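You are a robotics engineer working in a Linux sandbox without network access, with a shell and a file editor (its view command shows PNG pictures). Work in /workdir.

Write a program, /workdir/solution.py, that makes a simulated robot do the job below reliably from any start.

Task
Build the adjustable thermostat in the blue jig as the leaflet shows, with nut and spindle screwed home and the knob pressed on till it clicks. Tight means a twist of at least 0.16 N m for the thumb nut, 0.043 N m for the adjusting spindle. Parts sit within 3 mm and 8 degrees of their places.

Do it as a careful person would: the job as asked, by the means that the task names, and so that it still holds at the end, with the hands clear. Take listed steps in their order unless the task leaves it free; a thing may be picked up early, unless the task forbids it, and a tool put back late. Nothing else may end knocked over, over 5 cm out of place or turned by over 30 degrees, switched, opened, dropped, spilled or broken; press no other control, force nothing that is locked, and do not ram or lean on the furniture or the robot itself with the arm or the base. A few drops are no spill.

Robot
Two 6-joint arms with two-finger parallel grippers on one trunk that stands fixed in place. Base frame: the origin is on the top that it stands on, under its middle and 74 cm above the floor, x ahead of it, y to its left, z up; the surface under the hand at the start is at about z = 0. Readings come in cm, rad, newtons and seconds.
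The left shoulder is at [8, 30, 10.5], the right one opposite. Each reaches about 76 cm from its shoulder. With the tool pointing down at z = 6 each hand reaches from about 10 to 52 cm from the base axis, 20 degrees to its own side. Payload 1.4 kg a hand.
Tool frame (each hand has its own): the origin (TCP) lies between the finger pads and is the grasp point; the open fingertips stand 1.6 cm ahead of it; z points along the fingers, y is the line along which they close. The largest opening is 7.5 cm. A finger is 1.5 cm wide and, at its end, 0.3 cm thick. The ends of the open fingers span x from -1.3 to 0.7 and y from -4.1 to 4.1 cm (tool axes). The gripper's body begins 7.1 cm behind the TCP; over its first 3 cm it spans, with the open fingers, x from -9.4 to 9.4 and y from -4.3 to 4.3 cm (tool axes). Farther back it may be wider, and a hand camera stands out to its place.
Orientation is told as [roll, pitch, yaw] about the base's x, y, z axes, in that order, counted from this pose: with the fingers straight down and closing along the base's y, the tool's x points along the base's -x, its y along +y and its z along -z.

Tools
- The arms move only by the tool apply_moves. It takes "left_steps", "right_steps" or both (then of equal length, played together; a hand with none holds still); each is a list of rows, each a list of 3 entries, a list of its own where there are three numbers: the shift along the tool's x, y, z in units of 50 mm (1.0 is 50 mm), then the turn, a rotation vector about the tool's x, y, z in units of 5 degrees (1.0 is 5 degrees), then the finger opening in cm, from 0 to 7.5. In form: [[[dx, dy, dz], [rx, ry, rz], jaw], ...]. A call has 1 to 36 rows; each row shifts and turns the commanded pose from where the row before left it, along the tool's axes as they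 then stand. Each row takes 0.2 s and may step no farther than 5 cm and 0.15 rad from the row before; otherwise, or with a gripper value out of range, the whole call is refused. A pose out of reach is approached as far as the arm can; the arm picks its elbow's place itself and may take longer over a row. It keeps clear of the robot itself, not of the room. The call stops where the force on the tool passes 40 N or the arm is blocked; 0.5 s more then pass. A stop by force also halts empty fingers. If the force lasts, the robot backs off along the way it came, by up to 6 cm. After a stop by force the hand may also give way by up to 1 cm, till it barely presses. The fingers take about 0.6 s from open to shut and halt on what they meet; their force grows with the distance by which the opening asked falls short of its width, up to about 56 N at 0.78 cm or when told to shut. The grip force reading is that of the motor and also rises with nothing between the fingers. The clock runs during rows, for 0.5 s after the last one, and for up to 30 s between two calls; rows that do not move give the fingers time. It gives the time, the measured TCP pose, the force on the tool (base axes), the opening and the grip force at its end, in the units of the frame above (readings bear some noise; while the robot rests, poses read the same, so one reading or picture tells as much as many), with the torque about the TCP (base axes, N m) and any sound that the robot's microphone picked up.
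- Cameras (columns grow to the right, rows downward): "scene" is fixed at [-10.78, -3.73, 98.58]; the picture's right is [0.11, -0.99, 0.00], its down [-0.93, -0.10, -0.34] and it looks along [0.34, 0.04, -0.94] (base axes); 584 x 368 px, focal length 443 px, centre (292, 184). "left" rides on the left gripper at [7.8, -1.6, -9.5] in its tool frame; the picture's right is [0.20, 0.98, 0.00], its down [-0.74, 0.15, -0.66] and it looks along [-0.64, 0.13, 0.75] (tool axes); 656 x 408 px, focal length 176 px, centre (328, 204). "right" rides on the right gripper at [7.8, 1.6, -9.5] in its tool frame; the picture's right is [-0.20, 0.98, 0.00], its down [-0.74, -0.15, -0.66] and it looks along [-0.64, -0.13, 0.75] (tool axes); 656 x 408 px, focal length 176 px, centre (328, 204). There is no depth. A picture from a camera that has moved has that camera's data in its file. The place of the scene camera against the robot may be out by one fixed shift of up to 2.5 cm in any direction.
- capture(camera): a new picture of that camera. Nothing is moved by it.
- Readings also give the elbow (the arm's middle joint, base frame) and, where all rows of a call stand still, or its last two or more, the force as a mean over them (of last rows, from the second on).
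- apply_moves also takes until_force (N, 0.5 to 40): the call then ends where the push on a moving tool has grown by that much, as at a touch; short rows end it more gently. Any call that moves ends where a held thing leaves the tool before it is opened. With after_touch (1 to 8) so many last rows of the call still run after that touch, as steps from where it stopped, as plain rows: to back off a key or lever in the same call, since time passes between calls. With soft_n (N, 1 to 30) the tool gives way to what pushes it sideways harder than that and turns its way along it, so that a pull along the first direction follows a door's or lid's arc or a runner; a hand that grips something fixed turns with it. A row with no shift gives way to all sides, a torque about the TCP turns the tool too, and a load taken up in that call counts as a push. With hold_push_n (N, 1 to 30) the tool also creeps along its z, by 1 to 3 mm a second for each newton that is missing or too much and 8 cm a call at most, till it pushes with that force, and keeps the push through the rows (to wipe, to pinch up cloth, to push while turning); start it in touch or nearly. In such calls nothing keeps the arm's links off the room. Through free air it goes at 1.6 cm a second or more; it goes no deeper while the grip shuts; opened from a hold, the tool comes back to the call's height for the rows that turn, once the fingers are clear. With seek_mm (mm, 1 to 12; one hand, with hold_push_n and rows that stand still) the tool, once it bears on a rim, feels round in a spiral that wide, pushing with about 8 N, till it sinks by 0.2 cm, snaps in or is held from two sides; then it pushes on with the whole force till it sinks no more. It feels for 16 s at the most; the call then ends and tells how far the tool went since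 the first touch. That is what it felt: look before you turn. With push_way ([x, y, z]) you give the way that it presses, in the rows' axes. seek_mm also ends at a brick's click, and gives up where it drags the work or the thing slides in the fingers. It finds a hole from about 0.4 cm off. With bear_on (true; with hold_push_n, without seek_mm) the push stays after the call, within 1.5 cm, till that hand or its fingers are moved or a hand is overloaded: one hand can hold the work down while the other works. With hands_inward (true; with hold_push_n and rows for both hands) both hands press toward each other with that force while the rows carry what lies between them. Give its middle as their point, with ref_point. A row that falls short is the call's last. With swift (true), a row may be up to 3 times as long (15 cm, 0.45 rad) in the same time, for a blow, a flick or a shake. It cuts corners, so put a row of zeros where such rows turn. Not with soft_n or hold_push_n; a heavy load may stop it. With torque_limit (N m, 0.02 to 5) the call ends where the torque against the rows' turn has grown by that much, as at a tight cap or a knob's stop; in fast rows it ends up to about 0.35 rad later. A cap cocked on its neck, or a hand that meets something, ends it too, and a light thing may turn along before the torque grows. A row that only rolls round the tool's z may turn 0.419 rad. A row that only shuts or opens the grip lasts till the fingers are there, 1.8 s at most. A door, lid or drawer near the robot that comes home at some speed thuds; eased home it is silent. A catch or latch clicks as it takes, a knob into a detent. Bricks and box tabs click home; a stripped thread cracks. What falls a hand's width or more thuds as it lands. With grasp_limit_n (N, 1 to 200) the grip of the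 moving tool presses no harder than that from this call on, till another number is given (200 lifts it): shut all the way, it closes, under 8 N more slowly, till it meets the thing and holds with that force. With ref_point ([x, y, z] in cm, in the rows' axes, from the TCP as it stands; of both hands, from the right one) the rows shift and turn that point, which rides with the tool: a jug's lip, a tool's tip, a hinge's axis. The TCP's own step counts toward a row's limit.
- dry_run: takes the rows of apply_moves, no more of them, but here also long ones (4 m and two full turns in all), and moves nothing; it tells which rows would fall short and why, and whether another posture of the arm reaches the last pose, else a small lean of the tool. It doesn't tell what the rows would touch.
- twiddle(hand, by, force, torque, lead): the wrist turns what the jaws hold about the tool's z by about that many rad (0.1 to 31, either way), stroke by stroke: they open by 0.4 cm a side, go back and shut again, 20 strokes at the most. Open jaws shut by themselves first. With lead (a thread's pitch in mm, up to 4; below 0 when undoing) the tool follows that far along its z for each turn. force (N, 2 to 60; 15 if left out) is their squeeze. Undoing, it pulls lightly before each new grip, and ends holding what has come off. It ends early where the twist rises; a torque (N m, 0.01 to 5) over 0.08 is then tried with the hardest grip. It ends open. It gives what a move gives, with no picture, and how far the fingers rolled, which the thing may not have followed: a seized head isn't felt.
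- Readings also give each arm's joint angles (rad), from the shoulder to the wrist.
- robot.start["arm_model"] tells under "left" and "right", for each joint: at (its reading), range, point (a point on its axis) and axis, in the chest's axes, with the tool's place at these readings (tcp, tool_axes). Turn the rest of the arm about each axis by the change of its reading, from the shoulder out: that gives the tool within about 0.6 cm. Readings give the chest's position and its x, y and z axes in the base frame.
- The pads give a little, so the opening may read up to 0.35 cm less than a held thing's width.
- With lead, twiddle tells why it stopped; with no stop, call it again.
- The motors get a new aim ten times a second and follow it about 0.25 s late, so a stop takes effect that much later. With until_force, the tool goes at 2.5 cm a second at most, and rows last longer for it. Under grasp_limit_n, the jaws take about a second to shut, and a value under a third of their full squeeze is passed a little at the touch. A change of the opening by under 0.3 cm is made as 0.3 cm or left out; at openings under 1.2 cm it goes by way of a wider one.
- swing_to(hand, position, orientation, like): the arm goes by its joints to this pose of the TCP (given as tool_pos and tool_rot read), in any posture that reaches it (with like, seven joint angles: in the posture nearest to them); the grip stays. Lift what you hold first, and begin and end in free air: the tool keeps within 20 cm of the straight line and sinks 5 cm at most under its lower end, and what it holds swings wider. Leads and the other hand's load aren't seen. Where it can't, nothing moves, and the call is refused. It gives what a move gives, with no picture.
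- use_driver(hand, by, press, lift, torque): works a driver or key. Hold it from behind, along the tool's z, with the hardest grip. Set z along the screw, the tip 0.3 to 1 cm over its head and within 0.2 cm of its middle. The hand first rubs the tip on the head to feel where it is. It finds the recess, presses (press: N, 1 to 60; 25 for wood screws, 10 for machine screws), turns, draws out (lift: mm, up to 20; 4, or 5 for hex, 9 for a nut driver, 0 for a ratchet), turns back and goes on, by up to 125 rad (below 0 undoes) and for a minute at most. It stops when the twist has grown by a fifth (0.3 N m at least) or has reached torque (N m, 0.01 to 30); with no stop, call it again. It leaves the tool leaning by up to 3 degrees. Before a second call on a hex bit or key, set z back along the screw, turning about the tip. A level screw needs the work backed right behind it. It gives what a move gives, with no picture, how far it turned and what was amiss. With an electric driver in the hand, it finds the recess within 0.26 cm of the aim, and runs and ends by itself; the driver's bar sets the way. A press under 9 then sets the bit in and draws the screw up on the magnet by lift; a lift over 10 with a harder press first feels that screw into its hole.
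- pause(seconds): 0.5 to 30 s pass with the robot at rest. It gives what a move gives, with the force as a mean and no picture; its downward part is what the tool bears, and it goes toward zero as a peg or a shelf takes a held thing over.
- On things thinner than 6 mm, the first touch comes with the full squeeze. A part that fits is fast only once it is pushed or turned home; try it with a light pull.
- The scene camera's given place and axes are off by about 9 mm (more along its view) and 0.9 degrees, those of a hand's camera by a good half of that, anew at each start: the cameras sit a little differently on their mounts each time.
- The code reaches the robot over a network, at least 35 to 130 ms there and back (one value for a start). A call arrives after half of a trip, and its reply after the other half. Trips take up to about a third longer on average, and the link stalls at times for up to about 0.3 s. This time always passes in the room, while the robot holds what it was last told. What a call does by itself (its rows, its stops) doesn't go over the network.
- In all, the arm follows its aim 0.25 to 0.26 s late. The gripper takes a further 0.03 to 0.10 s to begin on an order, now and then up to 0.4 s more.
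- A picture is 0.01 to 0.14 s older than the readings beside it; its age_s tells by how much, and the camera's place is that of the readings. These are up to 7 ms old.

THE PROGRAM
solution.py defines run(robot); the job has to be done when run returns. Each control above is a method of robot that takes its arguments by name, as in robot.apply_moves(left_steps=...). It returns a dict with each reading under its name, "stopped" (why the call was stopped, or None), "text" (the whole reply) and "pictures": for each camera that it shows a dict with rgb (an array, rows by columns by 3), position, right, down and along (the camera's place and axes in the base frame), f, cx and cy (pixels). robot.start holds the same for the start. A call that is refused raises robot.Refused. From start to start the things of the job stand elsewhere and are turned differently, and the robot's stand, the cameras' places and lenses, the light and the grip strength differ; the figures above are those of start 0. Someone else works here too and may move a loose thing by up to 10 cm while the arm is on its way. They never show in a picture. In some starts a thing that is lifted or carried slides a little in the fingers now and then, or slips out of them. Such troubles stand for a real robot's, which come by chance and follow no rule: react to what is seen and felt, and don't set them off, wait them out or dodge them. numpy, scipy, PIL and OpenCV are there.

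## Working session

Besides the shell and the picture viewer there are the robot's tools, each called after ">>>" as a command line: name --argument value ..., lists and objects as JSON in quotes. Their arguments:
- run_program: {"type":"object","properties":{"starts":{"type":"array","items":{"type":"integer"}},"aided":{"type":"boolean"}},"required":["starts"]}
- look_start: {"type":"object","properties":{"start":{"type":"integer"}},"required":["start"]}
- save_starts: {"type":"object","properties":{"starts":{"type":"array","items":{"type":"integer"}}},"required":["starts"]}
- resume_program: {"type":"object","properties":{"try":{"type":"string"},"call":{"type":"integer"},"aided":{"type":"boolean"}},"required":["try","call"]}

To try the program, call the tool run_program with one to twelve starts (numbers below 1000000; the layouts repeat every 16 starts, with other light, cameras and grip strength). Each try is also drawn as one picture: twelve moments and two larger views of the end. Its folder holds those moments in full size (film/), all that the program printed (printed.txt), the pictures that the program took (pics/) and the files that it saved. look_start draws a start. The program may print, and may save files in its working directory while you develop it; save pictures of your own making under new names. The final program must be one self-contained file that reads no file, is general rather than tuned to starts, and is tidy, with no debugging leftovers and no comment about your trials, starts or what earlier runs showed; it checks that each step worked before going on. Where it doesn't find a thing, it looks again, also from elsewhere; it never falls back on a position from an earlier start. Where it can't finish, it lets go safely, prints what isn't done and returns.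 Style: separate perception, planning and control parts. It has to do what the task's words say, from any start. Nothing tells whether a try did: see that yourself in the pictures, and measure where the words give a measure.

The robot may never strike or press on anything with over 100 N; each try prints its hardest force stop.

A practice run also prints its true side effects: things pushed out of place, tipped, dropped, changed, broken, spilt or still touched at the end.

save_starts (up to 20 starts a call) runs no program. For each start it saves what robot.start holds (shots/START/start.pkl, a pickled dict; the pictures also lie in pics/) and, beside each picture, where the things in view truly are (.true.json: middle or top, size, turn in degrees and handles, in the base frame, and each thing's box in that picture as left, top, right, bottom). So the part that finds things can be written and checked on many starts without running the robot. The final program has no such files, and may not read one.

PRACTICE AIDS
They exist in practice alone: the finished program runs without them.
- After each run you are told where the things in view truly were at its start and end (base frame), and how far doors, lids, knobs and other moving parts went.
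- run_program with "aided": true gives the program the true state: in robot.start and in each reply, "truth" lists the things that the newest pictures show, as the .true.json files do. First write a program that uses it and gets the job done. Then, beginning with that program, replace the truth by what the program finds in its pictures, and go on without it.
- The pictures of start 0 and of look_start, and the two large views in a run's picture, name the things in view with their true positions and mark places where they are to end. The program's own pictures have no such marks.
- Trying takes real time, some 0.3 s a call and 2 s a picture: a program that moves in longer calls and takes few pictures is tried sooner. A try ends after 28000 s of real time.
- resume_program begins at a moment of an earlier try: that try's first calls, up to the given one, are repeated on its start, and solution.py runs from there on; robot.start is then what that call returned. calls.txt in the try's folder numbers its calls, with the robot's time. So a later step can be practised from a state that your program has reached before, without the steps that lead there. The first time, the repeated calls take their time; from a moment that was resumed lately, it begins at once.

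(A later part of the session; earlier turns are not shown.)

>>> run_program --starts '[0,1,3,7,9,12,14,15]' --aided true

```text
start 0: the program ran to its end; ended at 977 s after 594 calls; force stops 0; side effects: none; picture: runs/022_start0/film.png
truly, at the start (base frame, cm): thermostat bracket middle [39.5, 21.9, 2.1], turned 18.0 degrees; bimetal strip middle [25.4, 30.6, 1.8], turned -95.0 degrees; ceramic push pin middle [41.7, 2.5, 0.7], turned 40.0 degrees; ceramic spacer middle [31.2, -9.3, 1.9], turned -90.0 degrees; copper contact blade middle [30.6, 30.4, 1.6], turned -86.0 degrees; ceramic spacer middle [25.5, -8.9, 2.7], turned -93.0 degrees; brass contact blade middle [35.0, 31.1, 1.4], turned -91.0 degrees; ceramic spacer middle [25.5, -13.4, 2.7], turned -90.0 degrees; steel bridge middle [39.8, 31.7, 1.8], turned -88.0 degrees; washer middle [34.1, -5.9, 1.7], turned -85.0 degrees; red stop ring middle [30.3, -13.4, 2.6], turned -90.0 degrees; thumb nut middle [30.7, 19.0, 0.6], turned -135.0 degrees; adjusting spindle middle [37.9, 6.4, 0.9], turned 70.0 degrees; black knob middle [15.3, -11.0, 0.9], turned -88.0 degrees; stiff-lead thermostat middle [37.6, -31.2, 4.7], turned -84.0 degrees; stiff-lead thermostat middle [37.6, -37.3, 4.7], turned -103.0 degrees
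truly, at the end (base frame, cm): thermostat bracket middle [27.5, 11.0, 4.0], turned -90.0 degrees; bimetal strip middle [27.5, 11.2, 2.8], turned -88.0 degrees; ceramic push pin middle [41.2, 1.9, 0.2], turned -38.0 degrees; ceramic spacer middle [31.2, -9.3, 1.9], turned -90.0 degrees; copper contact blade middle [30.6, 30.4, 1.6], turned -86.0 degrees; ceramic spacer middle [25.5, -8.9, 2.7], turned -93.0 degrees; brass contact blade middle [35.0, 31.1, 1.4], turned -91.0 degrees; ceramic spacer middle [25.5, -13.4, 2.7], turned -90.0 degrees; steel bridge middle [39.8, 31.7, 1.8], turned -88.0 degrees; red stop ring middle [30.3, -13.4, 2.6], turned -90.0 degrees; thumb nut middle [30.7, 19.0, 0.6], turned -135.0 degrees; adjusting spindle middle [37.9, 6.4, 0.9], turned 70.0 degrees; black knob middle [15.3, -11.0, 0.9], turned -88.0 degrees; thermostat leaflet middle [57.0, 19.5, 13.3], turned -93.0 degrees; stiff-lead thermostat middle [37.6, -31.2, 4.7], turned -84.0 degrees; stiff-lead thermostat middle [37.6, -37.3, 4.7], turned -103.0 degrees
Trying the pin again: the fingers missed the pin.
Trying the pin again: no grip takes the pin to its seat.
Trying the pin again: no grip takes the pin to its seat.
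Trying the pin again: the pin is not where it was.
Trying the pin again: no grip takes the pin to its seat.
[591 796s] Traceback (most recent call last):
  File "solution.py", line 7, in run
    for step in STEPS: job.carry_out(step)
                       ~~~~~~~~~~~~~^^^^^^
  File "/workdir/harness.py", line 59, in g
    t=time.time(); r=f(self,*a,**k)
                     ~^^^^^^^^^^^^^
  File "/workdir/src/i_job.py", line 402, in carry_out
    raise Setback(f"the {step.name} could not be fitted")
f_arm.Setback: the pin could not be fitted

start 1: the program ran to its end; ended at 2847 s after 2111 calls; force stops 0; side effects: none; picture: runs/022_start1/film.png
truly, at the start (base frame, cm): thermostat bracket middle [16.3, 1.2, 2.1], turned -23.0 degrees; bimetal strip middle [26.1, 21.0, 1.8], turned -90.0 degrees; ceramic push pin middle [37.7, -7.9, 0.7], turned 139.0 degrees; square ceramic tube middle [35.8, 18.3, 1.5], turned 12.0 degrees; ceramic spacer middle [30.4, -18.6, 1.9], turned -62.0 degrees; copper contact blade middle [30.9, 22.1, 1.6], turned -90.0 degrees; ceramic spacer middle [25.5, -19.0, 2.7], turned -90.0 degrees; brass contact blade middle [34.2, 20.8, 1.4], turned -90.0 degrees; ceramic spacer middle [25.5, -23.4, 2.7], turned -90.0 degrees; steel bridge middle [38.6, 21.0, 1.8], turned -90.0 degrees; washer middle [35.6, -16.9, 1.7], turned -106.0 degrees; red stop ring middle [30.3, -23.4, 2.6], turned -90.0 degrees; thumb nut middle [43.2, 4.9, 0.6], turned 73.0 degrees; adjusting spindle middle [32.9, -32.9, 0.9], turned 58.0 degrees; black knob middle [42.4, -31.6, 0.9], turned 43.0 degrees; stiff-lead thermostat middle [37.6, -41.2, 4.7], turned -84.0 degrees
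truly, at the end (base frame, cm): thermostat bracket middle [22.1, 5.5, 2.1], turned -89.0 degrees; bimetal strip middle [22.1, 5.7, 0.9], turned -88.0 degrees; ceramic spacer middle [22.1, 7.5, 1.7], turned -129.0 degrees; copper contact blade middle [22.1, 7.3, 1.4], turned -89.0 degrees; ceramic spacer middle [22.1, 7.6, 2.4], turned 54.0 degrees; brass contact blade middle [22.1, 6.9, 1.9], turned -88.0 degrees; ceramic spacer middle [22.1, 7.6, 0.9], turned 56.0 degrees; steel bridge middle [22.1, 5.2, 3.1], turned -89.0 degrees; washer middle [22.0, 7.7, 3.0], turned 26.0 degrees; red stop ring middle [22.1, 4.9, 5.7], turned -43.0 degrees; thumb nut middle [22.0, 7.6, 3.7], turned 6.0 degrees; adjusting spindle middle [22.1, 4.9, 4.7], turned -164.0 degrees; black knob middle [22.1, 4.9, 6.8], turned 109.0 degrees; stiff-lead thermostat middle [37.6, -41.2, 4.7], turned -84.0 degrees; stiff-lead thermostat middle [31.4, -41.1, 4.7], turned -77.0 degrees; stiff-lead thermostat middle [25.2, -41.0, 4.7], turned -94.0 degrees
Trying the spindle again: the spindle is not where it was.
Trying the spindle again: no grip takes the spindle to its seat.
Trying the knob again: the knob does not click.
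[2108 5055s]  does not click")
f_arm.Setback: the knob does not click

During handling of the above exception, another exception occurred:

Traceback (most recent call last):
  File "solution.py", line 7, in run
    for step in STEPS: job.carry_out(step)
                       ~~~~~~~~~~~~~^^^^^^
  File "/workdir/harness.py", line 59, in g
    t=time.time(); r=f(self,*a,**k)
                     ~^^^^^^^^^^^^^
  File "/workdir/src/i_job.py", line 399, in carry_out
    part = self.recover(part)
  File "/workdir/harness.py", line 59, in g
    t=time.time(); r=f(self,*a,**k)
                     ~^^^^^^^^^^^^^
  File "/workdir/src/i_job.py", line 390, in recover
    return self.search(part.name, part.place)
           ~~~~~~~~~~~^^^^^^^^^^^^^^^^^^^^^^^
  File "/workdir/src/i_job.py", line 171, in search
    raise Setback(f"the {name} is nowhere to be seen")
f_arm.Setback: the knob is nowhere to be seen

start 3: the program ran to its end; ended at 1384 s after 1018 calls; force stops 0; side effects: none; picture: runs/022_start3/film.png
truly, at the start (base frame, cm): thermostat bracket middle [41.6, -24.5, 2.1], turned -58.0 degrees; bimetal strip middle [20.9, 25.6, 1.8], turned -88.0 degrees; ceramic spacer middle [20.5, -9.6, 2.7], turned -90.0 degrees; copper contact blade middle [24.6, 26.8, 1.6], turned -86.0 degrees; ceramic spacer middle [27.2, -14.2, 1.9], turned -75.0 degrees; brass contact blade middle [28.2, 26.5, 1.4], turned -90.0 degrees; ceramic spacer middle [20.5, -18.4, 2.7], turned -90.0 degrees; steel bridge middle [34.3, 25.9, 1.8], turned -85.0 degrees; washer middle [25.3, -9.6, 2.5], turned -90.0 degrees; red stop ring middle [25.3, -18.4, 2.6], turned -90.0 degrees; thumb nut middle [14.4, -24.2, 0.6], turned 17.0 degrees; adjusting spindle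 middle [32.3, 15.4, 0.9], turned 85.0 degrees; black knob middle [9.4, 13.3, 0.9], turned 143.0 degrees; stiff-lead thermostat middle [32.6, -36.2, 4.7], turned -84.0 degrees; stiff-lead thermostat middle [32.6, -42.3, 4.7], turned -103.0 degrees; stiff-lead thermostat middle [26.4, -36.1, 4.7], turned -77.0 degrees
truly, at the end (base frame, cm): thermostat bracket middle [22.5, 6.0, 4.0], turned -90.0 degrees; bimetal strip middle [22.5, 6.2, 2.8], turned -91.0 degrees; ceramic spacer middle [22.6, 8.0, 4.3], turned 163.0 degrees; copper contact blade middle [22.5, 7.8, 3.3], turned -90.0 degrees; ceramic spacer middle [22.6, 8.0, 2.8], turned -133.0 degrees; brass contact blade middle [22.6, 7.3, 3.8], turned -90.0 degrees; ceramic spacer middle [22.6, 8.0, 3.6], turned -135.0 degrees; steel bridge middle [22.5, 5.5, 5.0], turned -90.0 degrees; washer middle [22.5, 8.1, 4.9], turned 14.0 degrees; red stop ring middle [25.3, -18.4, 2.6], turned -90.0 degrees; thumb nut middle [14.4, -24.2, 0.6], turned 17.0 degrees; adjusting spindle middle [32.3, 15.4, 0.9], turned 85.0 degrees; black knob middle [9.4, 13.3, 0.9], turned 143.0 degrees; stiff-lead thermostat middle [32.6, -36.2, 4.7], turned -84.0 degrees; stiff-lead thermostat middle [32.6, -42.3, 4.7], turned -103.0 degrees; stiff-lead thermostat middle [26.4, -36.1, 4.7], turned -77.0 degrees
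Trying the bimetal again: there is no clear way for the right arm.
Trying the nut again: the right arm fell short.
[1013 1271s] "/workdir/src/i_job.py", line 387, in recover
    self.rise(arm, 4.5)
    ~~~~~~~~~^^^^^^^^^^
  File "/workdir/src/i_job.py", line 78, in rise
    arm.settle(arm.hand, raised(start, lift), np.array([0.06, 0.06, 0.2, 0.03, 0.03, 0.03]), 2)
    ~~~~~~~~~~^^^^^^^^^^^^^^^^^^^^^^^^^^^^^^^^^^^^^^^^^^^^^^^^^^^^^^^^^^^^^^^^^^^^^^^^^^^^^^^^^
  File "/workdir/harness.py", line 59, in g
    t=time.time(); r=f(self,*a,**k)
                     ~^^^^^^^^^^^^^
  File "/workdir/src/f_arm.py", line 238, in settle
    self.glide([self.q + step], pace=0.6)
    ~~~~~~~~~~^^^^^^^^^^^^^^^^^^^^^^^^^^^
  File "/workdir/src/f_arm.py", line 190, in glide
    self._send([*commands, commands[-1], postures[-1] - SAG])
    ~~~~~~~~~~^^^^^^^^^^^^^^^^^^^^^^^^^^^^^^^^^^^^^^^^^^^^^^^
  File "/workdir/src/f_arm.py", line 163, in _send
    raise Balk(f"the {self.side} arm fell short")
f_arm.Balk: the right arm fell short

start 7: the program ran to its end; ended at 220 s after 100 calls; force stops 0; side effects: none; picture: runs/022_start7/film.png
truly, at the start (base frame, cm): thermostat bracket middle [11.8, 5.9, 2.1], turned -4.0 degrees; bimetal strip middle [19.5, 20.5, 1.8], turned -84.0 degrees; ceramic push pin middle [37.0, 1.1, 0.7], turned -6.0 degrees; square ceramic tube middle [33.6, 14.5, 1.0], turned -137.0 degrees; ceramic spacer middle [20.5, -14.6, 2.7], turned -90.0 degrees; copper contact blade middle [23.2, 19.8, 1.6], turned -91.0 degrees; ceramic spacer middle [29.3, -22.0, 1.9], turned -92.0 degrees; brass contact blade middle [28.6, 21.5, 1.4], turned -90.0 degrees; ceramic spacer middle [23.7, -18.7, 1.9], turned -119.0 degrees; steel bridge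 middle [34.2, 22.0, 1.8], turned -86.0 degrees; washer middle [30.6, -16.8, 1.7], turned -107.0 degrees; red stop ring middle [25.3, -23.4, 2.6], turned -90.0 degrees; thumb nut middle [40.6, -19.8, 0.6], turned -171.0 degrees; adjusting spindle middle [16.5, -24.5, 0.9], turned 51.0 degrees; black knob middle [19.8, -32.4, 0.9], turned -50.0 degrees; stiff-lead thermostat middle [32.6, -41.2, 4.7], turned -84.0 degrees
truly, at the end (base frame, cm): thermostat bracket middle [11.8, 5.9, 2.1], turned -4.0 degrees; bimetal strip middle [19.5, 20.5, 1.8], turned -84.0 degrees; square ceramic tube middle [33.6, 14.5, 1.0], turned -137.0 degrees; ceramic spacer middle [20.5, -14.6, 2.7], turned -90.0 degrees; copper contact blade middle [23.2, 19.8, 1.6], turned -91.0 degrees; ceramic spacer middle [29.3, -22.0, 1.9], turned -92.0 degrees; brass contact blade middle [28.6, 21.5, 1.4], turned -90.0 degrees; ceramic spacer middle [23.7, -18.7, 1.9], turned -119.0 degrees; steel bridge middle [34.2, 22.0, 1.8], turned -86.0 degrees; washer middle [30.6, -16.8, 1.7], turned -107.0 degrees; red stop ring middle [25.3, -23.4, 2.6], turned -90.0 degrees; thumb nut middle [40.6, -19.8, 0.6], turned -171.0 degrees; adjusting spindle middle [16.5, -24.5, 0.9], turned 51.0 degrees; black knob middle [19.8, -32.4, 0.9], turned -50.0 degrees; thermostat leaflet middle [56.1, 3.9, 13.3], turned -86.0 degrees; stiff-lead thermostat middle [20.2, -41.0, 4.7], turned -94.0 degrees
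[100 236s] Traceback (most recent call last):
  File "solution.py", line 6, in run
    job.set_up(); job.take_stock()
    ~~~~~~~~~~^^
  File "/workdir/src/i_job.py", line 109, in set_up
    raise Setback("the jig, the board and the rack are not to be seen")
f_arm.Setback: the jig, the board and the rack are not to be seen

start 9: the program ran to its end; ended at 182 s after 566 calls; force stops 0; side effects: none; picture: runs/022_start9/film.png
truly, at the start (base frame, cm): thermostat bracket middle [1.9, 10.0, 2.1], turned 148.0 degrees; bimetal strip middle [19.4, 35.8, 1.8], turned -83.0 degrees; square ceramic tube middle [38.7, -11.7, 1.0], turned -129.0 degrees; ceramic spacer middle [20.5, 0.4, 2.7], turned -90.0 degrees; copper contact blade middle [25.2, 34.9, 1.6], turned -93.0 degrees; ceramic spacer middle [22.9, -3.6, 1.9], turned -97.0 degrees; brass contact blade middle [28.8, 36.0, 1.4], turned -88.0 degrees; ceramic spacer middle [20.6, -8.5, 2.7], turned -95.0 degrees; steel bridge middle [34.5, 36.5, 1.8], turned -84.0 degrees; washer middle [26.6, -2.9, 1.7], turned -87.0 degrees; red stop ring middle [25.3, -8.4, 2.6], turned -90.0 degrees; thumb nut middle [31.2, -18.3, 0.6], turned 124.0 degrees; adjusting spindle middle [37.0, 6.5, 0.9], turned -153.0 degrees; black knob middle [9.3, 0.3, 0.9], turned -96.0 degrees; thermostat leaflet middle [52.1, 24.6, 13.3], turned -88.0 degrees; stiff-lead thermostat middle [32.6, -32.3, 4.7], turned -103.0 degrees
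truly, at the end (base frame, cm): thermostat bracket middle [1.9, 10.0, 2.1], turned 148.0 degrees; bimetal strip middle [19.4, 35.8, 1.8], turned -83.0 degrees; ceramic push pin middle [16.8, 27.1, 0.7], turned 38.0 degrees; square ceramic tube middle [38.7, -11.7, 1.0], turned -129.0 degrees; ceramic spacer middle [20.5, 0.4, 2.7], turned -90.0 degrees; copper contact blade middle [25.2, 34.9, 1.6], turned -93.0 degrees; ceramic spacer middle [22.9, -3.6, 1.9], turned -97.0 degrees; brass contact blade middle [28.8, 36.0, 1.4], turned -88.0 degrees; ceramic spacer middle [20.6, -8.5, 2.7], turned -95.0 degrees; steel bridge middle [34.5, 36.5, 1.8], turned -84.0 degrees; washer middle [26.6, -2.9, 1.7], turned -87.0 degrees; red stop ring middle [25.3, -8.4, 2.6], turned -90.0 degrees; thumb nut middle [31.2, -18.3, 0.6], turned 124.0 degrees; adjusting spindle middle [37.0, 6.5, 0.9], turned -153.0 degrees; black knob middle [9.3, 0.3, 0.9], turned -96.0 degrees; stiff-lead thermostat middle [32.6, -32.3, 4.7], turned -103.0 degrees
[566 252s] ^^
  File "/workdir/harness.py", line 59, in g
    t=time.time(); r=f(self,*a,**k)
                     ~^^^^^^^^^^^^^
  File "/workdir/src/i_job.py", line 159, in take_stock
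    self.find_parts([step.name for step in STEPS], area, lambda name: ["lying" if name == "spindle" else "upright"])
    ~~~~~~~~~~~~~~~^^^^^^^^^^^^^^^^^^^^^^^^^^^^^^^^^^^^^^^^^^^^^^^^^^^^^^^^^^^^^^^^^^^^^^^^^^^^^^^^^^^^^^^^^^^^^^^^^
  File "/workdir/src/i_job.py", line 142, in find_parts
    stills = self.survey(area, 6.0, (18, 27))
  File "/workdir/src/i_job.py", line 130, in survey
    self.park(self.rig.other(arm))
    ~~~~~~~~~^^^^^^^^^^^^^^^^^^^^^
  File "/workdir/src/i_job.py", line 57, in park
    self.go(arm, PARKED)
    ~~~~~~~^^^^^^^^^^^^^
  File "/workdir/src/i_job.py", line 53, in go
    raise Setback(f"there is no clear way for the {arm.side} arm")
f_arm.Setback: there is no clear way for the left arm

start 12: the program ran to its end; ended at 1793 s after 937 calls; force stops 0; side effects: none; picture: runs/022_start12/film.png
truly, at the start (base frame, cm): thermostat bracket middle [13.9, 14.2, 2.1], turned -22.0 degrees; bimetal strip middle [19.2, 24.1, 1.7], turned -88.0 degrees; square ceramic tube middle [40.4, 15.5, 1.0], turned -71.0 degrees; ceramic spacer middle [24.3, -13.5, 1.9], turned -86.0 degrees; copper contact blade middle [22.9, 26.5, 1.6], turned -86.0 degrees; ceramic spacer middle [20.5, -14.0, 2.7], turned -90.0 degrees; brass contact blade middle [29.2, 25.8, 1.4], turned -90.0 degrees; ceramic spacer middle [31.3, -13.9, 1.9], turned -63.0 degrees; steel bridge middle [32.9, 26.4, 1.8], turned -87.0 degrees; red stop ring middle [25.3, -18.4, 2.6], turned -90.0 degrees; thumb nut middle [35.3, -2.1, 0.6], turned 121.0 degrees; adjusting spindle middle [13.9, -5.5, 0.9], turned 155.0 degrees; black knob middle [33.5, -25.1, 0.9], turned -126.0 degrees; stiff-lead thermostat middle [32.6, -36.2, 4.7], turned -84.0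 degrees; stiff-lead thermostat middle [32.6, -42.3, 4.7], turned -103.0 degrees; stiff-lead thermostat middle [26.4, -36.1, 4.7], turned -77.0 degrees
truly, at the end (base frame, cm): thermostat bracket middle [13.9, 14.2, 2.1], turned -22.0 degrees; bimetal strip middle [19.2, 24.1, 1.7], turned -88.0 degrees; square ceramic tube middle [40.4, 15.5, 1.0], turned -71.0 degrees; ceramic spacer middle [24.3, -13.5, 1.9], turned -86.0 degrees; copper contact blade middle [22.9, 26.5, 1.6], turned -86.0 degrees; ceramic spacer middle [20.5, -14.0, 2.7], turned -90.0 degrees; brass contact blade middle [29.2, 25.8, 1.4], turned -90.0 degrees; ceramic spacer middle [31.3, -13.9, 1.9], turned -63.0 degrees; steel bridge middle [32.9, 26.4, 1.8], turned -87.0 degrees; red stop ring middle [25.3, -18.4, 2.6], turned -90.0 degrees; thumb nut middle [35.3, -2.1, 0.6], turned 121.0 degrees; adjusting spindle middle [13.9, -5.5, 0.9], turned 155.0 degrees; black knob middle [33.5, -25.1, 0.9], turned -126.0 degrees; stiff-lead thermostat middle [26.4, -36.1, 4.7], turned -77.0 degrees; thermostat leaflet middle [53.3, -4.8, 13.3], turned -87.0 degrees; stiff-lead thermostat middle [20.2, -36.0, 4.7], turned -94.0 degrees
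Trying the bracket again: no grip takes the bracket to its seat.
Trying the bracket again: no grip takes the bracket to its seat.
Trying the bracket again: no grip takes the bracket to its seat.
Trying the bracket again: no grip takes the bracket to its seat.
Trying the bracket again: no grip takes the bracket to its seat.
[934 1150s] Traceback (most recent call last):
  File "solution.py", line 7, in run
    for step in STEPS: job.carry_out(step)
                       ~~~~~~~~~~~~~^^^^^^
  File "/workdir/harness.py", line 59, in g
    t=time.time(); r=f(self,*a,**k)
                     ~^^^^^^^^^^^^^
  File "/workdir/src/i_job.py", line 402, in carry_out
    raise Setback(f"the {step.name} could not be fitted")
f_arm.Setback: the bracket could not be fitted

start 14: the program ran to its end; ended at 2729 s after 1970 calls; force stops 0; side effects: none; picture: runs/022_start14/film.png
truly, at the start (base frame, cm): thermostat bracket middle [39.3, -5.3, 2.1], turned 77.0 degrees; bimetal strip middle [24.3, 20.3, 1.8], turned -91.0 degrees; ceramic push pin middle [27.2, -35.7, 0.7], turned 1.0 degrees; ceramic spacer middle [25.5, -14.6, 2.7], turned -90.0 degrees; copper contact blade middle [29.7, 20.6, 1.6], turned -89.0 degrees; ceramic spacer middle [35.3, -21.4, 1.9], turned -100.0 degrees; brass contact blade middle [33.7, 21.1, 1.4], turned -93.0 degrees; ceramic spacer middle [31.1, -18.5, 1.9], turned -89.0 degrees; steel bridge middle [38.0, 21.3, 1.8], turned -96.0 degrees; washer middle [36.1, -15.4, 1.7], turned -107.0 degrees; red stop ring middle [30.3, -23.4, 2.6], turned -90.0 degrees; thumb nut middle [17.1, -14.2, 0.6], turned 88.0 degrees; adjusting spindle middle [41.7, -20.1, 0.9], turned 5.0 degrees; black knob middle [32.4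, 3.0, 0.9], turned -165.0 degrees; stiff-lead thermostat middle [37.6, -41.2, 4.7], turned -84.0 degrees; stiff-lead thermostat middle [31.4, -41.1, 4.7], turned -77.0 degrees
truly, at the end (base frame, cm): thermostat bracket middle [27.5, 1.0, 4.0], turned -90.0 degrees; brass contact blade middle [27.5, 2.4, 3.8], turned -90.0 degrees; steel bridge middle [27.5, 0.6, 5.0], turned -90.0 degrees; red stop ring middle [27.5, 0.3, 7.6], turned -158.0 degrees; thumb nut middle [27.5, 3.1, 5.6], turned -85.0 degrees; black knob middle [32.4, 3.0, 0.9], turned -165.0 degrees; stiff-lead thermostat middle [37.6, -41.2, 4.7], turned -84.0 degrees; stiff-lead thermostat middle [31.4, -41.1, 4.7], turned -77.0 degrees; stiff-lead thermostat middle [25.2, -41.0, 4.7], turned -94.0 degrees; thermostat leaflet middle [59.4, -5.2, 13.3], turned -100.0 degrees
Trying the spacer again: the spacer is not where it was.
[1966 3674s] Traceback (most recent call last):
  File "solution.py", line 7, in run
    for step in STEPS: job.carry_out(step)
                       ~~~~~~~~~~~~~^^^^^^
  File "/workdir/harness.py", line 59, in g
    t=time.time(); r=f(self,*a,**k)
                     ~^^^^^^^^^^^^^
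  File "/workdir/src/i_job.py", line 393, in carry_out
    part, count = self.loose(step.name) or self.search(step.name, self.foot[:3, 3]), len(self.stack)
                                           ~~~~~~~~~~~^^^^^^^^^^^^^^^^^^^^^^^^^^^^^
  File "/workdir/src/i_job.py", line 171, in search
    raise Setback(f"the {name} is nowhere to be seen")
f_arm.Setback: the knob is nowhere to be seen

start 15: the program ran to its end; ended at 1969 s after 1603 calls; force stops 1, the hardest at 42 N; side effects: st knob is still touched; picture: runs/022_start15/film.png
truly, at the start (base frame, cm): thermostat bracket middle [9.0, -14.8, 2.1], turned -143.0 degrees; bimetal strip middle [20.4, 10.8, 1.8], turned -90.0 degrees; square ceramic tube middle [28.7, -20.7, 1.0], turned -144.0 degrees; ceramic spacer middle [25.4, -28.1, 1.9], turned -96.0 degrees; copper contact blade middle [26.5, 10.2, 1.6], turned -84.0 degrees; ceramic spacer middle [31.0, -31.6, 1.9], turned -122.0 degrees; brass contact blade middle [30.2, 11.5, 1.4], turned -89.0 degrees; ceramic spacer middle [20.5, -33.4, 2.7], turned -90.0 degrees; steel bridge middle [33.6, 11.0, 1.8], turned -90.0 degrees; red stop ring middle [25.3, -33.4, 2.6], turned -90.0 degrees; thumb nut middle [26.2, -42.2, 0.6], turned -170.0 degrees; black knob middle [41.5, -14.9, 0.9], turned -77.0 degrees; thermostat leaflet middle [55.5, -9.4, 13.3], turned -87.0 degrees; stiff-lead thermostat middle [32.6, -51.2, 4.7], turned -84.0 degrees; stiff-lead thermostat middle [26.4, -51.1, 4.7], turned -77.0 degrees; stiff-lead thermostat middle [32.6, -57.3, 4.7], turned -103.0 degrees
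truly, at the end (base frame, cm): thermostat bracket middle [47.3, -29.6, 23.6], turned -108.0 degrees; bimetal strip middle [48.5, -29.4, 23.2], turned -109.0 degrees; ceramic spacer middle [47.5, -27.9, 24.9], turned -69.0 degrees; copper contact blade middle [48.4, -28.2, 24.4], turned -108.0 degrees; ceramic spacer middle [48.2, -28.1, 24.6], turned -95.0 degrees; brass contact blade middle [47.8, -28.6, 24.3], turned -109.0 degrees; ceramic spacer middle [48.9, -28.0, 24.3], turned -119.0 degrees; steel bridge middle [46.3, -29.8, 23.7], turned -108.0 degrees; red stop ring middle [43.8, -30.0, 24.4], turned -84.0 degrees; thumb nut middle [46.4, -27.9, 25.4], turned 147.0 degrees; adjusting spindle middle [44.7, -30.0, 24.1], turned 109.0 degrees; black knob middle [42.8, -30.0, 24.9], turned -136.0 degrees; thermostat leaflet middle [55.5, -9.4, 13.3], turned -87.0 degrees; stiff-lead thermostat middle [32.6, -51.2, 4.7], turned -84.0 degrees; stiff-lead thermostat middle [26.4, -51.1, 4.7], turned -77.0 degrees; stiff-lead thermostat middle [32.6, -57.3, 4.7], turned -103.0 degrees
Trying the bracket again: the bracket is not where it was.
Trying the knob again: the knob does not click.
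[1597 3115s] ^^^^^^^^^^^
  File "/workdir/src/i_job.py", line 85, in servo
    arm.settle(frame, goal(), tolerance)
    ~~~~~~~~~~^^^^^^^^^^^^^^^^^^^^^^^^^^
  File "/workdir/harness.py", line 59, in g
    t=time.time(); r=f(self,*a,**k)
                     ~^^^^^^^^^^^^^
  File "/workdir/src/f_arm.py", line 238, in settle
    self.glide([self.q + step], pace=0.6)
    ~~~~~~~~~~^^^^^^^^^^^^^^^^^^^^^^^^^^^
  File "/workdir/src/f_arm.py", line 190, in glide
    self._send([*commands, commands[-1], postures[-1] - SAG])
    ~~~~~~~~~~^^^^^^^^^^^^^^^^^^^^^^^^^^^^^^^^^^^^^^^^^^^^^^^
  File "/workdir/src/f_arm.py", line 160, in _send
    raise Setback(f"the {self.side} arm was stopped: {reply['stopped']}")
f_arm.Setback: the right arm was stopped: stopped in row 12 (right hand): the force on the tool passed its limit at 42 N (the readings are from after the stop); the commanded pose is now the measured one
```

```bash
cd /workdir && for s in 1 15 14; do echo == $s; grep -E "SEATED|PICKED|RECOVER|TEXT|PUSH|DONE|REFIT" runs/022_start$s/log.txt | cut -c1-230 | tail -n 45; done
```

```text
== 1
[636 755s] PICKED spacer right 2.11 T[30.4, -18.4, 4.8] -61/1 z[4.5, 5.1]
[681 820s] SEATED spacer match 0.96/92 [0.3 0.2 0.6|7 -1 262] h 1.42 tilt 0.4 T[27.5, 3.0, 3.6] -130/0 z[3.3, 3.9]
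[681 820s] DONE spacer T[27.5, 3.0, 3.6] -130/0 z[3.3, 3.9] T[27.5, 1.0, 4.0] -90/0 z[1.9, 6.1]
[703 841s] PICKED brass left 1.73 T[34.2, 20.8, 4.3] -89/1 z[4.0, 4.5]
[741 887s] SEATED brass match 0.92/464 [-0.0 0.3 0.7|17 -7 17] h 2.05 tilt 0.9 T[27.5, 2.4, 3.9] -89/0 z[3.6, 4.1]
[741 887s] DONE brass T[27.5, 2.4, 3.9] -89/0 z[3.6, 4.1] T[27.5, 1.0, 4.0] -90/0 z[1.9, 6.1]
[768 909s] PICKED spacer right 2.02 T[25.5, -18.9, 5.8] -90/2 z[5.5, 6.1]
[822 966s] SEATED spacer match 0.89/114 [-0.3 0.6 0.8|-0 7 -2094] h 2.18 tilt 0.2 T[27.5, 3.1, 4.4] 52/0 z[4.1, 4.7]
[822 966s] DONE spacer T[27.5, 3.1, 4.4] 52/0 z[4.1, 4.7] T[27.5, 1.0, 4.0] -90/0 z[1.9, 6.1]
[845 990s] PICKED bridge left 1.78 T[38.6, 21.0, 4.7] -90/1 z[4.3, 5.1]
[881 1038s] SEATED bridge match 0.92/330 [0.2 0.3 0.5|-6 -8 3] h 2.80 tilt 0.5 T[27.5, 0.5, 5.0] -90/0 z[4.6, 5.4]
[881 1038s] DONE bridge T[27.5, 0.5, 5.0] -90/0 z[4.6, 5.4] T[27.5, 1.0, 4.0] -90/0 z[1.9, 6.1]
[926 1075s] PICKED washer right 1.30 T[35.5, -16.9, 4.6] -106/1 z[4.5, 4.6]
[960 1129s] SEATED washer match 1.00/3 [0.0 0.1 0.3|-1 0 -2356] h 2.97 tilt 0.1 T[27.5, 3.1, 4.9] 25/0 z[4.8, 5.0]
[960 1129s] DONE washer T[27.5, 3.1, 4.9] 25/0 z[4.8, 5.0] T[27.5, 1.0, 4.0] -90/0 z[1.9, 6.1]
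[983 1152s] PICKED nut left 2.16 T[43.1, 5.1, 2.7] 65/1 z[2.0, 3.3]
[1016 1230s] SEATED nut match 0.75/174 [0.1 -0.1 0.5|4 5 1309] h 3.63 tilt 0.3 T[27.5, 3.1, 6.1] 52/0 z[5.5, 6.7]
[1176 2163s] DONE nut T[27.4, 3.1, 5.6] 5/0 z[5.0, 6.2] T[27.5, 1.0, 4.0] -90/0 z[1.9, 6.1]
[1184 2171s] RECOVER the spindle is not where it was T[29.4, -27.5, 0.9] -67/90 z[-0.2, 2.0]
[1212 2199s] RECOVER no grip takes the spindle to its seat T[29.4, -27.5, 0.9] -67/90 z[-0.2, 2.0]
[1272 2251s] PICKED spindle right 1.65 T[29.6, -27.4, 3.9] -68/88 z[2.7, 5.1]
[1309 2281s] PICKED spindle left 1.67 T[35.2, -2.2, 3.3] -40/90 z[2.1, 4.4]
[1377 2360s] SEATED spindle match 0.92/250 [0.0 -0.1 1.1|1 -12 524] h 3.11 tilt 0.4 T[27.5, 0.3, 7.2] -165/0 z[4.9, 9.6]
[1550 3094s] DONE spindle T[27.5, 0.3, 6.6] -166/0 z[4.3, 9.0] T[27.5, 1.0, 4.0] -91/0 z[1.9, 6.1]
[1572 3115s] PICKED ring right 2.24 T[30.5, -23.4, 5.6] -90/2 z[5.3, 5.8]
[1608 3172s] SEATED ring match 0.97/155 [-0.1 0.3 0.5|-0 -0 2356] h 5.50 tilt 0.1 T[27.5, 0.4, 7.6] -44/0 z[7.3, 7.8]
[1608 3172s] DONE ring T[27.5, 0.4, 7.6] -44/0 z[7.3, 7.8] T[27.5, 1.0, 4.0] -91/0 z[1.9, 6.1]
[1634 3195s] PICKED knob right 2.51 T[42.3, -31.6, 3.7] 43/1 z[2.8, 4.6]
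[1663 3255s] PUSH 3 [1.9, 3.7, 3.6] [27.6   0.43  7.98] T[27.5, 0.4, 8.8] 102/2 z[7.9, 9.7]
[1666 3274s] PUSH 6 [1.6, 3.7, 8.6] [27.59  0.47  7.92] T[27.5, 0.4, 8.8] 102/1 z[7.9, 9.7]
[1669 3294s] PUSH 9 [0.4, 0.8, 8.9] [27.56  0.49  7.92] T[27.5, 0.4, 8.8] 102/1 z[7.9, 9.7]
[1672 3310s] PUSH 12 [-1.4, -1.4, 10.3] [27.57  0.45  7.91] T[27.5, 0.4, 8.8] 102/1 z[7.9, 9.7]
[1675 3327s] PUSH 15 [-1.5, -1.3, 12.2] [27.56  0.48  7.93] T[27.5, 0.4, 8.8] 102/1 z[7.9, 9.7]
[1678 3341s] PUSH 18 [-1.8, -2.5, 15.0] [27.59  0.52  7.93] T[27.5, 0.4, 8.8] 102/1 z[7.9, 9.7]
[1681 3356s] TEXT apply_moves None ["right joints allow a turn about the tool's z of: [2.269, -1.92]", 'heard: snap'] ['left_mean force', 'right_mean force', "right joints allow a turn about the tool's z of", 'heard']
[1681 3356s] PUSH 21 [-1.5, -1.9, 17.1] [27.62  0.46  7.83] T[27.5, 0.4, 8.7] 102/1 z[7.8, 9.6]
[1684 3381s] PUSH 24 [0.4, 0.8, 23.4] [27.58  0.39  7.76] T[27.5, 0.3, 8.7] 102/0 z[7.8, 9.6]
[1687 3403s] PUSH 27 [0.1, 3.0, 25.5] [27.55  0.36  7.66] T[27.5, 0.3, 8.7] 102/0 z[7.8, 9.6]
[1690 3426s] PUSH 30 [-0.6, 1.8, 28.0] [27.61  0.39  7.62] T[27.5, 0.3, 8.7] 102/0 z[7.8, 9.6]
[1693 3442s] RECOVER the knob does not click T[27.5, 0.3, 8.7] 102/0 z[7.8, 9.6]
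[1730 4077s] REFIT ['knob'] 0.37 -> 0.84 [0.2 -0.0 0.6|-1 80 2]
[1747 4407s] REFIT ['knob'] 0.37 -> 0.61 [-0.9 0.0 -3.8|8 123 4]
[1764 4688s] REFIT ['knob'] 0.40 -> 0.81 [-2.0 -0.1 1.8|-6 34 1]
[2049 4985s] REFIT [''] 0.54 -> 0.54 [-0.3 0.4 -0.3|2 5 -0]
[2061 4990s] REFIT [''] 0.60 -> 0.60 [-0.3 1.0 -1.5|-4 -5 1]
== 15
[551 650s] PICKED copper right 1.74 T[26.4, 10.1, 3.9] -85/0 z[3.7, 4.1]
[602 737s] SEATED copper match 0.83/399 [-0.2 0.4 0.6|-9 -13 23] h 1.30 tilt 1.1 T[22.6, -7.0, 3.4] -89/0 z[3.2, 3.6]
[602 737s] DONE copper T[22.6, -7.0, 3.4] -89/0 z[3.2, 3.6] T[22.5, -9.0, 4.0] -90/0 z[1.9, 6.1]
[647 772s] PICKED spacer right 2.06 T[31.1, -31.7, 4.8] -122/1 z[4.5, 5.2]
[681 813s] SEATED spacer match 0.96/85 [-0.0 0.1 0.6|4 2 2618] h 1.42 tilt 0.1 T[22.5, -6.8, 3.6] -59/0 z[3.3, 3.9]
[681 813s] DONE spacer T[22.5, -6.8, 3.6] -59/0 z[3.3, 3.9] T[22.5, -9.0, 4.0] -90/0 z[1.9, 6.1]
[704 834s] PICKED brass left 1.74 T[30.1, 11.5, 4.3] -89/1 z[4.0, 4.6]
[754 902s] SEATED brass match 0.84/407 [0.4 0.5 0.4|7 5 -10] h 2.02 tilt 0.5 T[22.6, -7.6, 3.9] -90/0 z[3.6, 4.1]
[754 902s] DONE brass T[22.6, -7.6, 3.9] -90/0 z[3.6, 4.1] T[22.5, -9.0, 4.0] -90/0 z[1.9, 6.1]
[801 941s] PICKED spacer right 2.09 T[25.4, -28.2, 4.6] -96/1 z[4.3, 4.9]
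[830 974s] SEATED spacer match 0.89/100 [-0.2 -0.2 0.6|5 -1 3142] h 2.16 tilt 0.2 T[22.5, -6.8, 4.4] -3/0 z[4.1, 4.7]
[830 974s] DONE spacer T[22.5, -6.8, 4.4] -3/0 z[4.1, 4.7] T[22.5, -9.0, 4.0] -90/0 z[1.9, 6.1]
[852 995s] PICKED bridge left 1.74 T[33.5, 11.0, 4.5] -90/1 z[4.2, 4.9]
[897 1059s] SEATED bridge match 0.86/370 [0.5 -0.3 0.2|5 -8 3] h 2.77 tilt 0.5 T[22.5, -9.5, 5.0] -90/0 z[4.6, 5.4]
[897 1059s] DONE bridge T[22.5, -9.5, 5.0] -90/0 z[4.6, 5.4] T[22.5, -9.0, 4.0] -90/0 z[1.9, 6.1]
[918 1085s] PICKED washer right 1.25 T[25.3, -24.7, 5.7] -98/2 z[5.6, 5.8]
[946 1138s] SEATED washer match 0.00/0 [-0.0 0.0 -0.0|-1 1 2356] h 2.94 tilt 0.6 T[22.6, -6.9, 4.9] -52/1 z[4.8, 5.0]
[946 1138s] DONE washer T[22.6, -6.9, 4.9] -52/1 z[4.8, 5.0] T[22.5, -9.0, 4.0] -90/0 z[1.9, 6.1]
[975 1163s] PICKED nut right 2.29 T[26.3, -42.2, 3.6] -170/2 z[2.9, 4.2]
[1017 1217s] SEATED nut match 0.74/163 [0.3 -0.2 0.2|3 -1 2618] h 3.60 tilt 0.3 T[22.5, -6.9, 6.1] -116/0 z[5.5, 6.7]
[1184 2227s] DONE nut T[22.5, -6.9, 5.6] -158/0 z[5.0, 6.2] T[22.5, -9.0, 4.0] -91/0 z[1.9, 6.1]
[1205 2245s] PICKED spindle right 1.71 T[13.0, -40.2, 3.6] 86/88 z[2.6, 4.6]
[1215 2261s] REFIT ['spindle'] 0.59 -> 0.59 [-1.1 -0.1 -0.1|-5 23 -4]
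[1225 2272s] REFIT ['spindle'] 0.54 -> 0.54 [0.0 -0.0 0.0|-1 -0 -1]
[1230 2278s] REFIT ['spindle'] 0.56 -> 0.56 [-0.0 -0.0 0.0|-1 1 -0]
[1240 2287s] REFIT ['spindle'] 0.65 -> 0.65 [-0.0 -0.0 0.0|-0 3 -0]
[1254 2313s] SEATED spindle match 0.85/240 [-0.0 -0.3 1.0|-6 -7 1571] h 3.10 tilt 0.4 T[22.5, -9.7, 7.2] 174/0 z[4.9, 9.6]
[1450 2721s] DONE spindle T[22.5, -9.7, 6.6] 173/0 z[4.3, 9.0] T[22.5, -9.0, 4.0] -91/0 z[1.9, 6.1]
[1468 2740s] PICKED ring right 2.23 T[25.3, -33.4, 5.6] -90/1 z[5.4, 5.8]
[1500 2790s] SEATED ring match 0.96/119 [0.0 0.1 0.4|9 9 2618] h 5.49 tilt 0.6 T[22.5, -9.7, 7.6] -34/0 z[7.3, 7.8]
[1500 2790s] DONE ring T[22.5, -9.7, 7.6] -34/0 z[7.3, 7.8] T[22.5, -9.0, 4.0] -91/0 z[1.9, 6.1]
[1525 2813s] PICKED knob right 2.46 T[41.5, -14.9, 3.6] -77/0 z[2.8, 4.5]
[1551 2870s] PUSH 3 [1.5, 3.1, 1.3] [ 23.09 -10.03   8.03] T[22.5, -9.6, 8.9] -122/1 z[8.0, 9.8]
[1554 2885s] PUSH 6 [1.5, 2.5, 6.4] [22.95 -9.96  7.95] T[22.4, -9.6, 8.8] -122/1 z[7.9, 9.7]
[1557 2898s] PUSH 9 [2.4, 0.9, 10.0] [22.94 -9.93  7.96] T[22.4, -9.6, 8.8] -123/1 z[7.9, 9.7]
[1560 2912s] PUSH 12 [1.1, 0.1, 11.6] [22.94 -9.96  7.96] T[22.4, -9.6, 8.8] -123/1 z[7.9, 9.7]
[1563 2925s] PUSH 15 [0.0, 0.5, 14.3] [22.98 -9.95  7.96] T[22.4, -9.6, 8.8] -123/1 z[7.9, 9.7]
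[1566 2937s] PUSH 18 [0.8, 0.3, 16.3] [22.99 -9.98  7.94] T[22.4, -9.6, 8.8] -123/1 z[7.9, 9.7]
[1569 2949s] PUSH 21 [0.0, 0.3, 18.2] [22.95 -9.94  7.92] T[22.4, -9.6, 8.8] -123/1 z[7.9, 9.7]
[1572 2963s] TEXT apply_moves None ["right joints allow a turn about the tool's z of: [1.92, -2.269]", 'heard: snap'] ['left_mean force', 'right_mean force', "right joints allow a turn about the tool's z of", 'heard']
[1572 2963s] PUSH 24 [1.3, 1.1, 21.5] [22.99 -9.97  7.86] T[22.4, -9.6, 8.7] -123/1 z[7.8, 9.6]
[1575 2977s] PUSH 27 [1.1, 1.9, 25.8] [ 22.97 -10.06   7.74] T[22.4, -9.6, 8.7] -122/1 z[7.8, 9.6]
[1578 2991s] PUSH 30 [1.2, 1.3, 27.3] [ 22.94 -10.03   7.73] T[22.4, -9.7, 8.7] -122/1 z[7.8, 9.6]
[1581 3001s] RECOVER the knob does not click T[22.4, -9.7, 8.7] -122/0 z[7.8, 9.6]
[1596 3111s] TEXT apply_moves stopped in row 12 (right hand): the force on the tool passed its limit at 42 N (the readings are from after the stop); the commanded pose is now the measured one ["right joints allow a turn about the 
== 14
[374 486s] REFIT ['pin'] 0.40 -> 0.40 [0.3 1.2 -0.6|-22 5 -0]
[378 494s] REFIT ['pin'] 0.45 -> 0.45 [-0.0 0.0 0.1|-13 3 -0]
[383 501s] REFIT ['pin'] 0.60 -> 0.60 [0.0 0.1 -0.2|-7 1 -0]
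[390 510s] REFIT ['pin'] 0.50 -> 0.71 [0.4 1.5 1.0|-3 -1 -0]
[403 526s] REFIT ['pin'] 0.58 -> 0.58 [-0.0 -0.0 -0.1|-4 1 0]
[423 548s] SEATED pin match 0.46/28 [-0.0 -0.2 -0.0|1 -0 1833] h 0.65 tilt 0.1 T[27.5, -1.7, 3.7] 12/17 z[3.0, 4.4]
[423 548s] DONE pin T[27.5, -1.7, 3.7] 12/17 z[3.0, 4.4] T[27.5, 1.0, 4.0] -90/0 z[1.9, 6.1]
[458 579s] PICKED tube left 0.81 T[18.7, -6.7, 3.9] 28/1 z[2.8, 4.9]
[501 629s] SEATED tube match 0.92/120 [-0.4 0.1 0.7|-0 6 -3139] h 0.69 tilt 0.9 T[27.5, 3.1, 3.6] 89/0 z[2.6, 4.6]
[501 629s] DONE tube T[27.5, 3.1, 3.6] 89/0 z[2.6, 4.6] T[27.5, 1.0, 4.0] -91/0 z[1.9, 6.1]
[524 651s] PICKED spacer right 2.05 T[25.5, -14.7, 5.6] -89/1 z[5.2, 5.9]
[572 704s] SEATED spacer match 0.90/106 [0.3 0.5 0.8|-6 2 262] h 0.70 tilt 0.2 T[27.5, 3.1, 2.9] -165/0 z[2.6, 3.2]
[572 704s] DONE spacer T[27.5, 3.1, 2.9] -165/0 z[2.6, 3.2] T[27.5, 1.0, 4.0] -90/0 z[1.9, 6.1]
[598 728s] PICKED copper left 1.76 T[29.6, 20.6, 4.7] -88/1 z[4.4, 4.9]
[662 836s] SEATED copper match 0.85/228 [0.1 0.6 -0.1|-6 2 9] h 1.23 tilt 0.5 T[27.5, 2.8, 3.4] -89/0 z[3.2, 3.6]
[662 836s] DONE copper T[27.5, 2.8, 3.4] -89/0 z[3.2, 3.6] T[27.5, 1.0, 4.0] -90/0 z[1.9, 6.1]
[707 873s] PICKED spacer right 1.98 T[31.0, -18.5, 4.8] -96/1 z[4.4, 5.1]
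[781 964s] REFIT ['spacer'] 0.64 -> 0.64 [-0.0 -0.0 -0.1|0 1 -0]
[785 988s] REFIT ['spacer'] 0.64 -> 0.64 [-0.0 -0.1 -0.1|1 2 -0]
[793 995s] SEATED spacer match 0.95/93 [-0.3 -0.0 0.9|-2 3 -2356] h 1.45 tilt 0.1 T[27.5, 3.1, 3.6] 31/0 z[3.3, 3.9]
[793 995s] DONE spacer T[27.5, 3.1, 3.6] 31/0 z[3.3, 3.9] T[27.5, 1.0, 4.0] -90/0 z[1.9, 6.1]
[816 1020s] PICKED brass left 1.75 T[33.7, 21.1, 4.2] -93/1 z[4.0, 4.5]
[852 1074s] SEATED brass match 0.80/326 [-0.2 0.8 0.5|1 -4 1] h 2.03 tilt 0.2 T[27.6, 2.4, 3.9] -90/0 z[3.6, 4.1]
[852 1074s] DONE brass T[27.6, 2.4, 3.9] -90/0 z[3.6, 4.1] T[27.5, 1.0, 4.0] -91/0 z[1.9, 6.1]
[860 1082s] RECOVER the spacer is not where it was T[26.7, -20.4, 1.9] -163/0 z[1.6, 2.2]
[936 1148s] PICKED spacer right 2.03 T[26.8, -20.3, 5.1] -163/2 z[4.7, 5.4]
[971 1218s] REFIT ['spacer'] 0.61 -> 0.74 [0.5 -0.8 0.1|12 7 -0]
[978 1232s] SEATED spacer match 0.90/89 [0.6 0.6 -0.0|-4 12 2356] h 2.10 tilt 0.4 T[27.6, 3.0, 4.4] -134/0 z[4.1, 4.7]
[978 1232s] DONE spacer T[27.6, 3.0, 4.4] -134/0 z[4.1, 4.7] T[27.5, 1.0, 4.0] -91/0 z[1.9, 6.1]
[1009 1260s] PICKED bridge left 1.76 T[38.0, 21.3, 4.7] -95/1 z[4.4, 5.1]
[1044 1312s] SEATED bridge match 0.90/326 [-0.2 -0.1 0.4|-2 -5 -3] h 2.79 tilt 0.3 T[27.5, 0.5, 5.0] -91/0 z[4.6, 5.4]
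[1044 1312s] DONE bridge T[27.5, 0.5, 5.0] -91/0 z[4.6, 5.4] T[27.5, 1.0, 4.0] -90/0 z[1.9, 6.1]
[1089 1350s] PICKED washer right 1.22 T[36.0, -15.5, 4.6] -96/1 z[4.5, 4.7]
[1110 1385s] REFIT ['washer'] 0.62 -> 0.93 [-0.4 -0.2 0.5|13 -38 -1]
[1134 1422s] SEATED washer match 1.00/1 [0.1 -0.1 0.1|5 -0 524] h 2.95 tilt 0.4 T[27.4, 3.1, 4.9] -152/0 z[4.8, 5.0]
[1134 1422s] DONE washer T[27.4, 3.1, 4.9] -152/0 z[4.8, 5.0] T[27.5, 1.0, 4.0] -90/0 z[1.9, 6.1]
[1155 1438s] PICKED nut right 2.29 T[17.2, -14.2, 3.7] 89/2 z[3.1, 4.4]
[1195 1531s] SEATED nut match 0.66/155 [0.1 -0.2 0.3|14 2 -524] h 3.61 tilt 0.3 T[27.5, 3.1, 6.1] -30/0 z[5.5, 6.7]
[1361 2428s] DONE nut T[27.5, 3.1, 5.6] -86/0 z[5.0, 6.2] T[27.5, 1.0, 4.0] -90/0 z[1.9, 6.1]
[1396 2452s] PICKED spindle right 1.66 T[41.6, -20.1, 3.6] 6/90 z[2.5, 4.7]
[1451 2535s] SEATED spindle match 0.78/167 [0.0 0.1 1.1|-13 0 1309] h 3.11 tilt 0.5 T[27.5, 0.4, 7.2] 146/0 z[4.9, 9.6]
[1615 3245s] DONE spindle T[27.5, 0.3, 6.6] 146/0 z[4.3, 9.0] T[27.5, 1.0, 4.0] -90/0 z[1.9, 6.1]
[1642 3272s] PICKED ring right 2.20 T[30.3, -23.5, 5.6] -91/1 z[5.4, 5.8]
[1677 3326s] SEATED ring match 0.95/155 [-0.1 0.1 0.4|1 2 524] h 5.49 tilt 0.2 T[27.5, 0.3, 7.6] -158/0 z[7.4, 7.8]
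[1677 3326s] DONE ring T[27.5, 0.3, 7.6] -158/0 z[7.4, 7.8] T[27.5, 1.0, 4.0] -90/0 z[1.9, 6.1]
```

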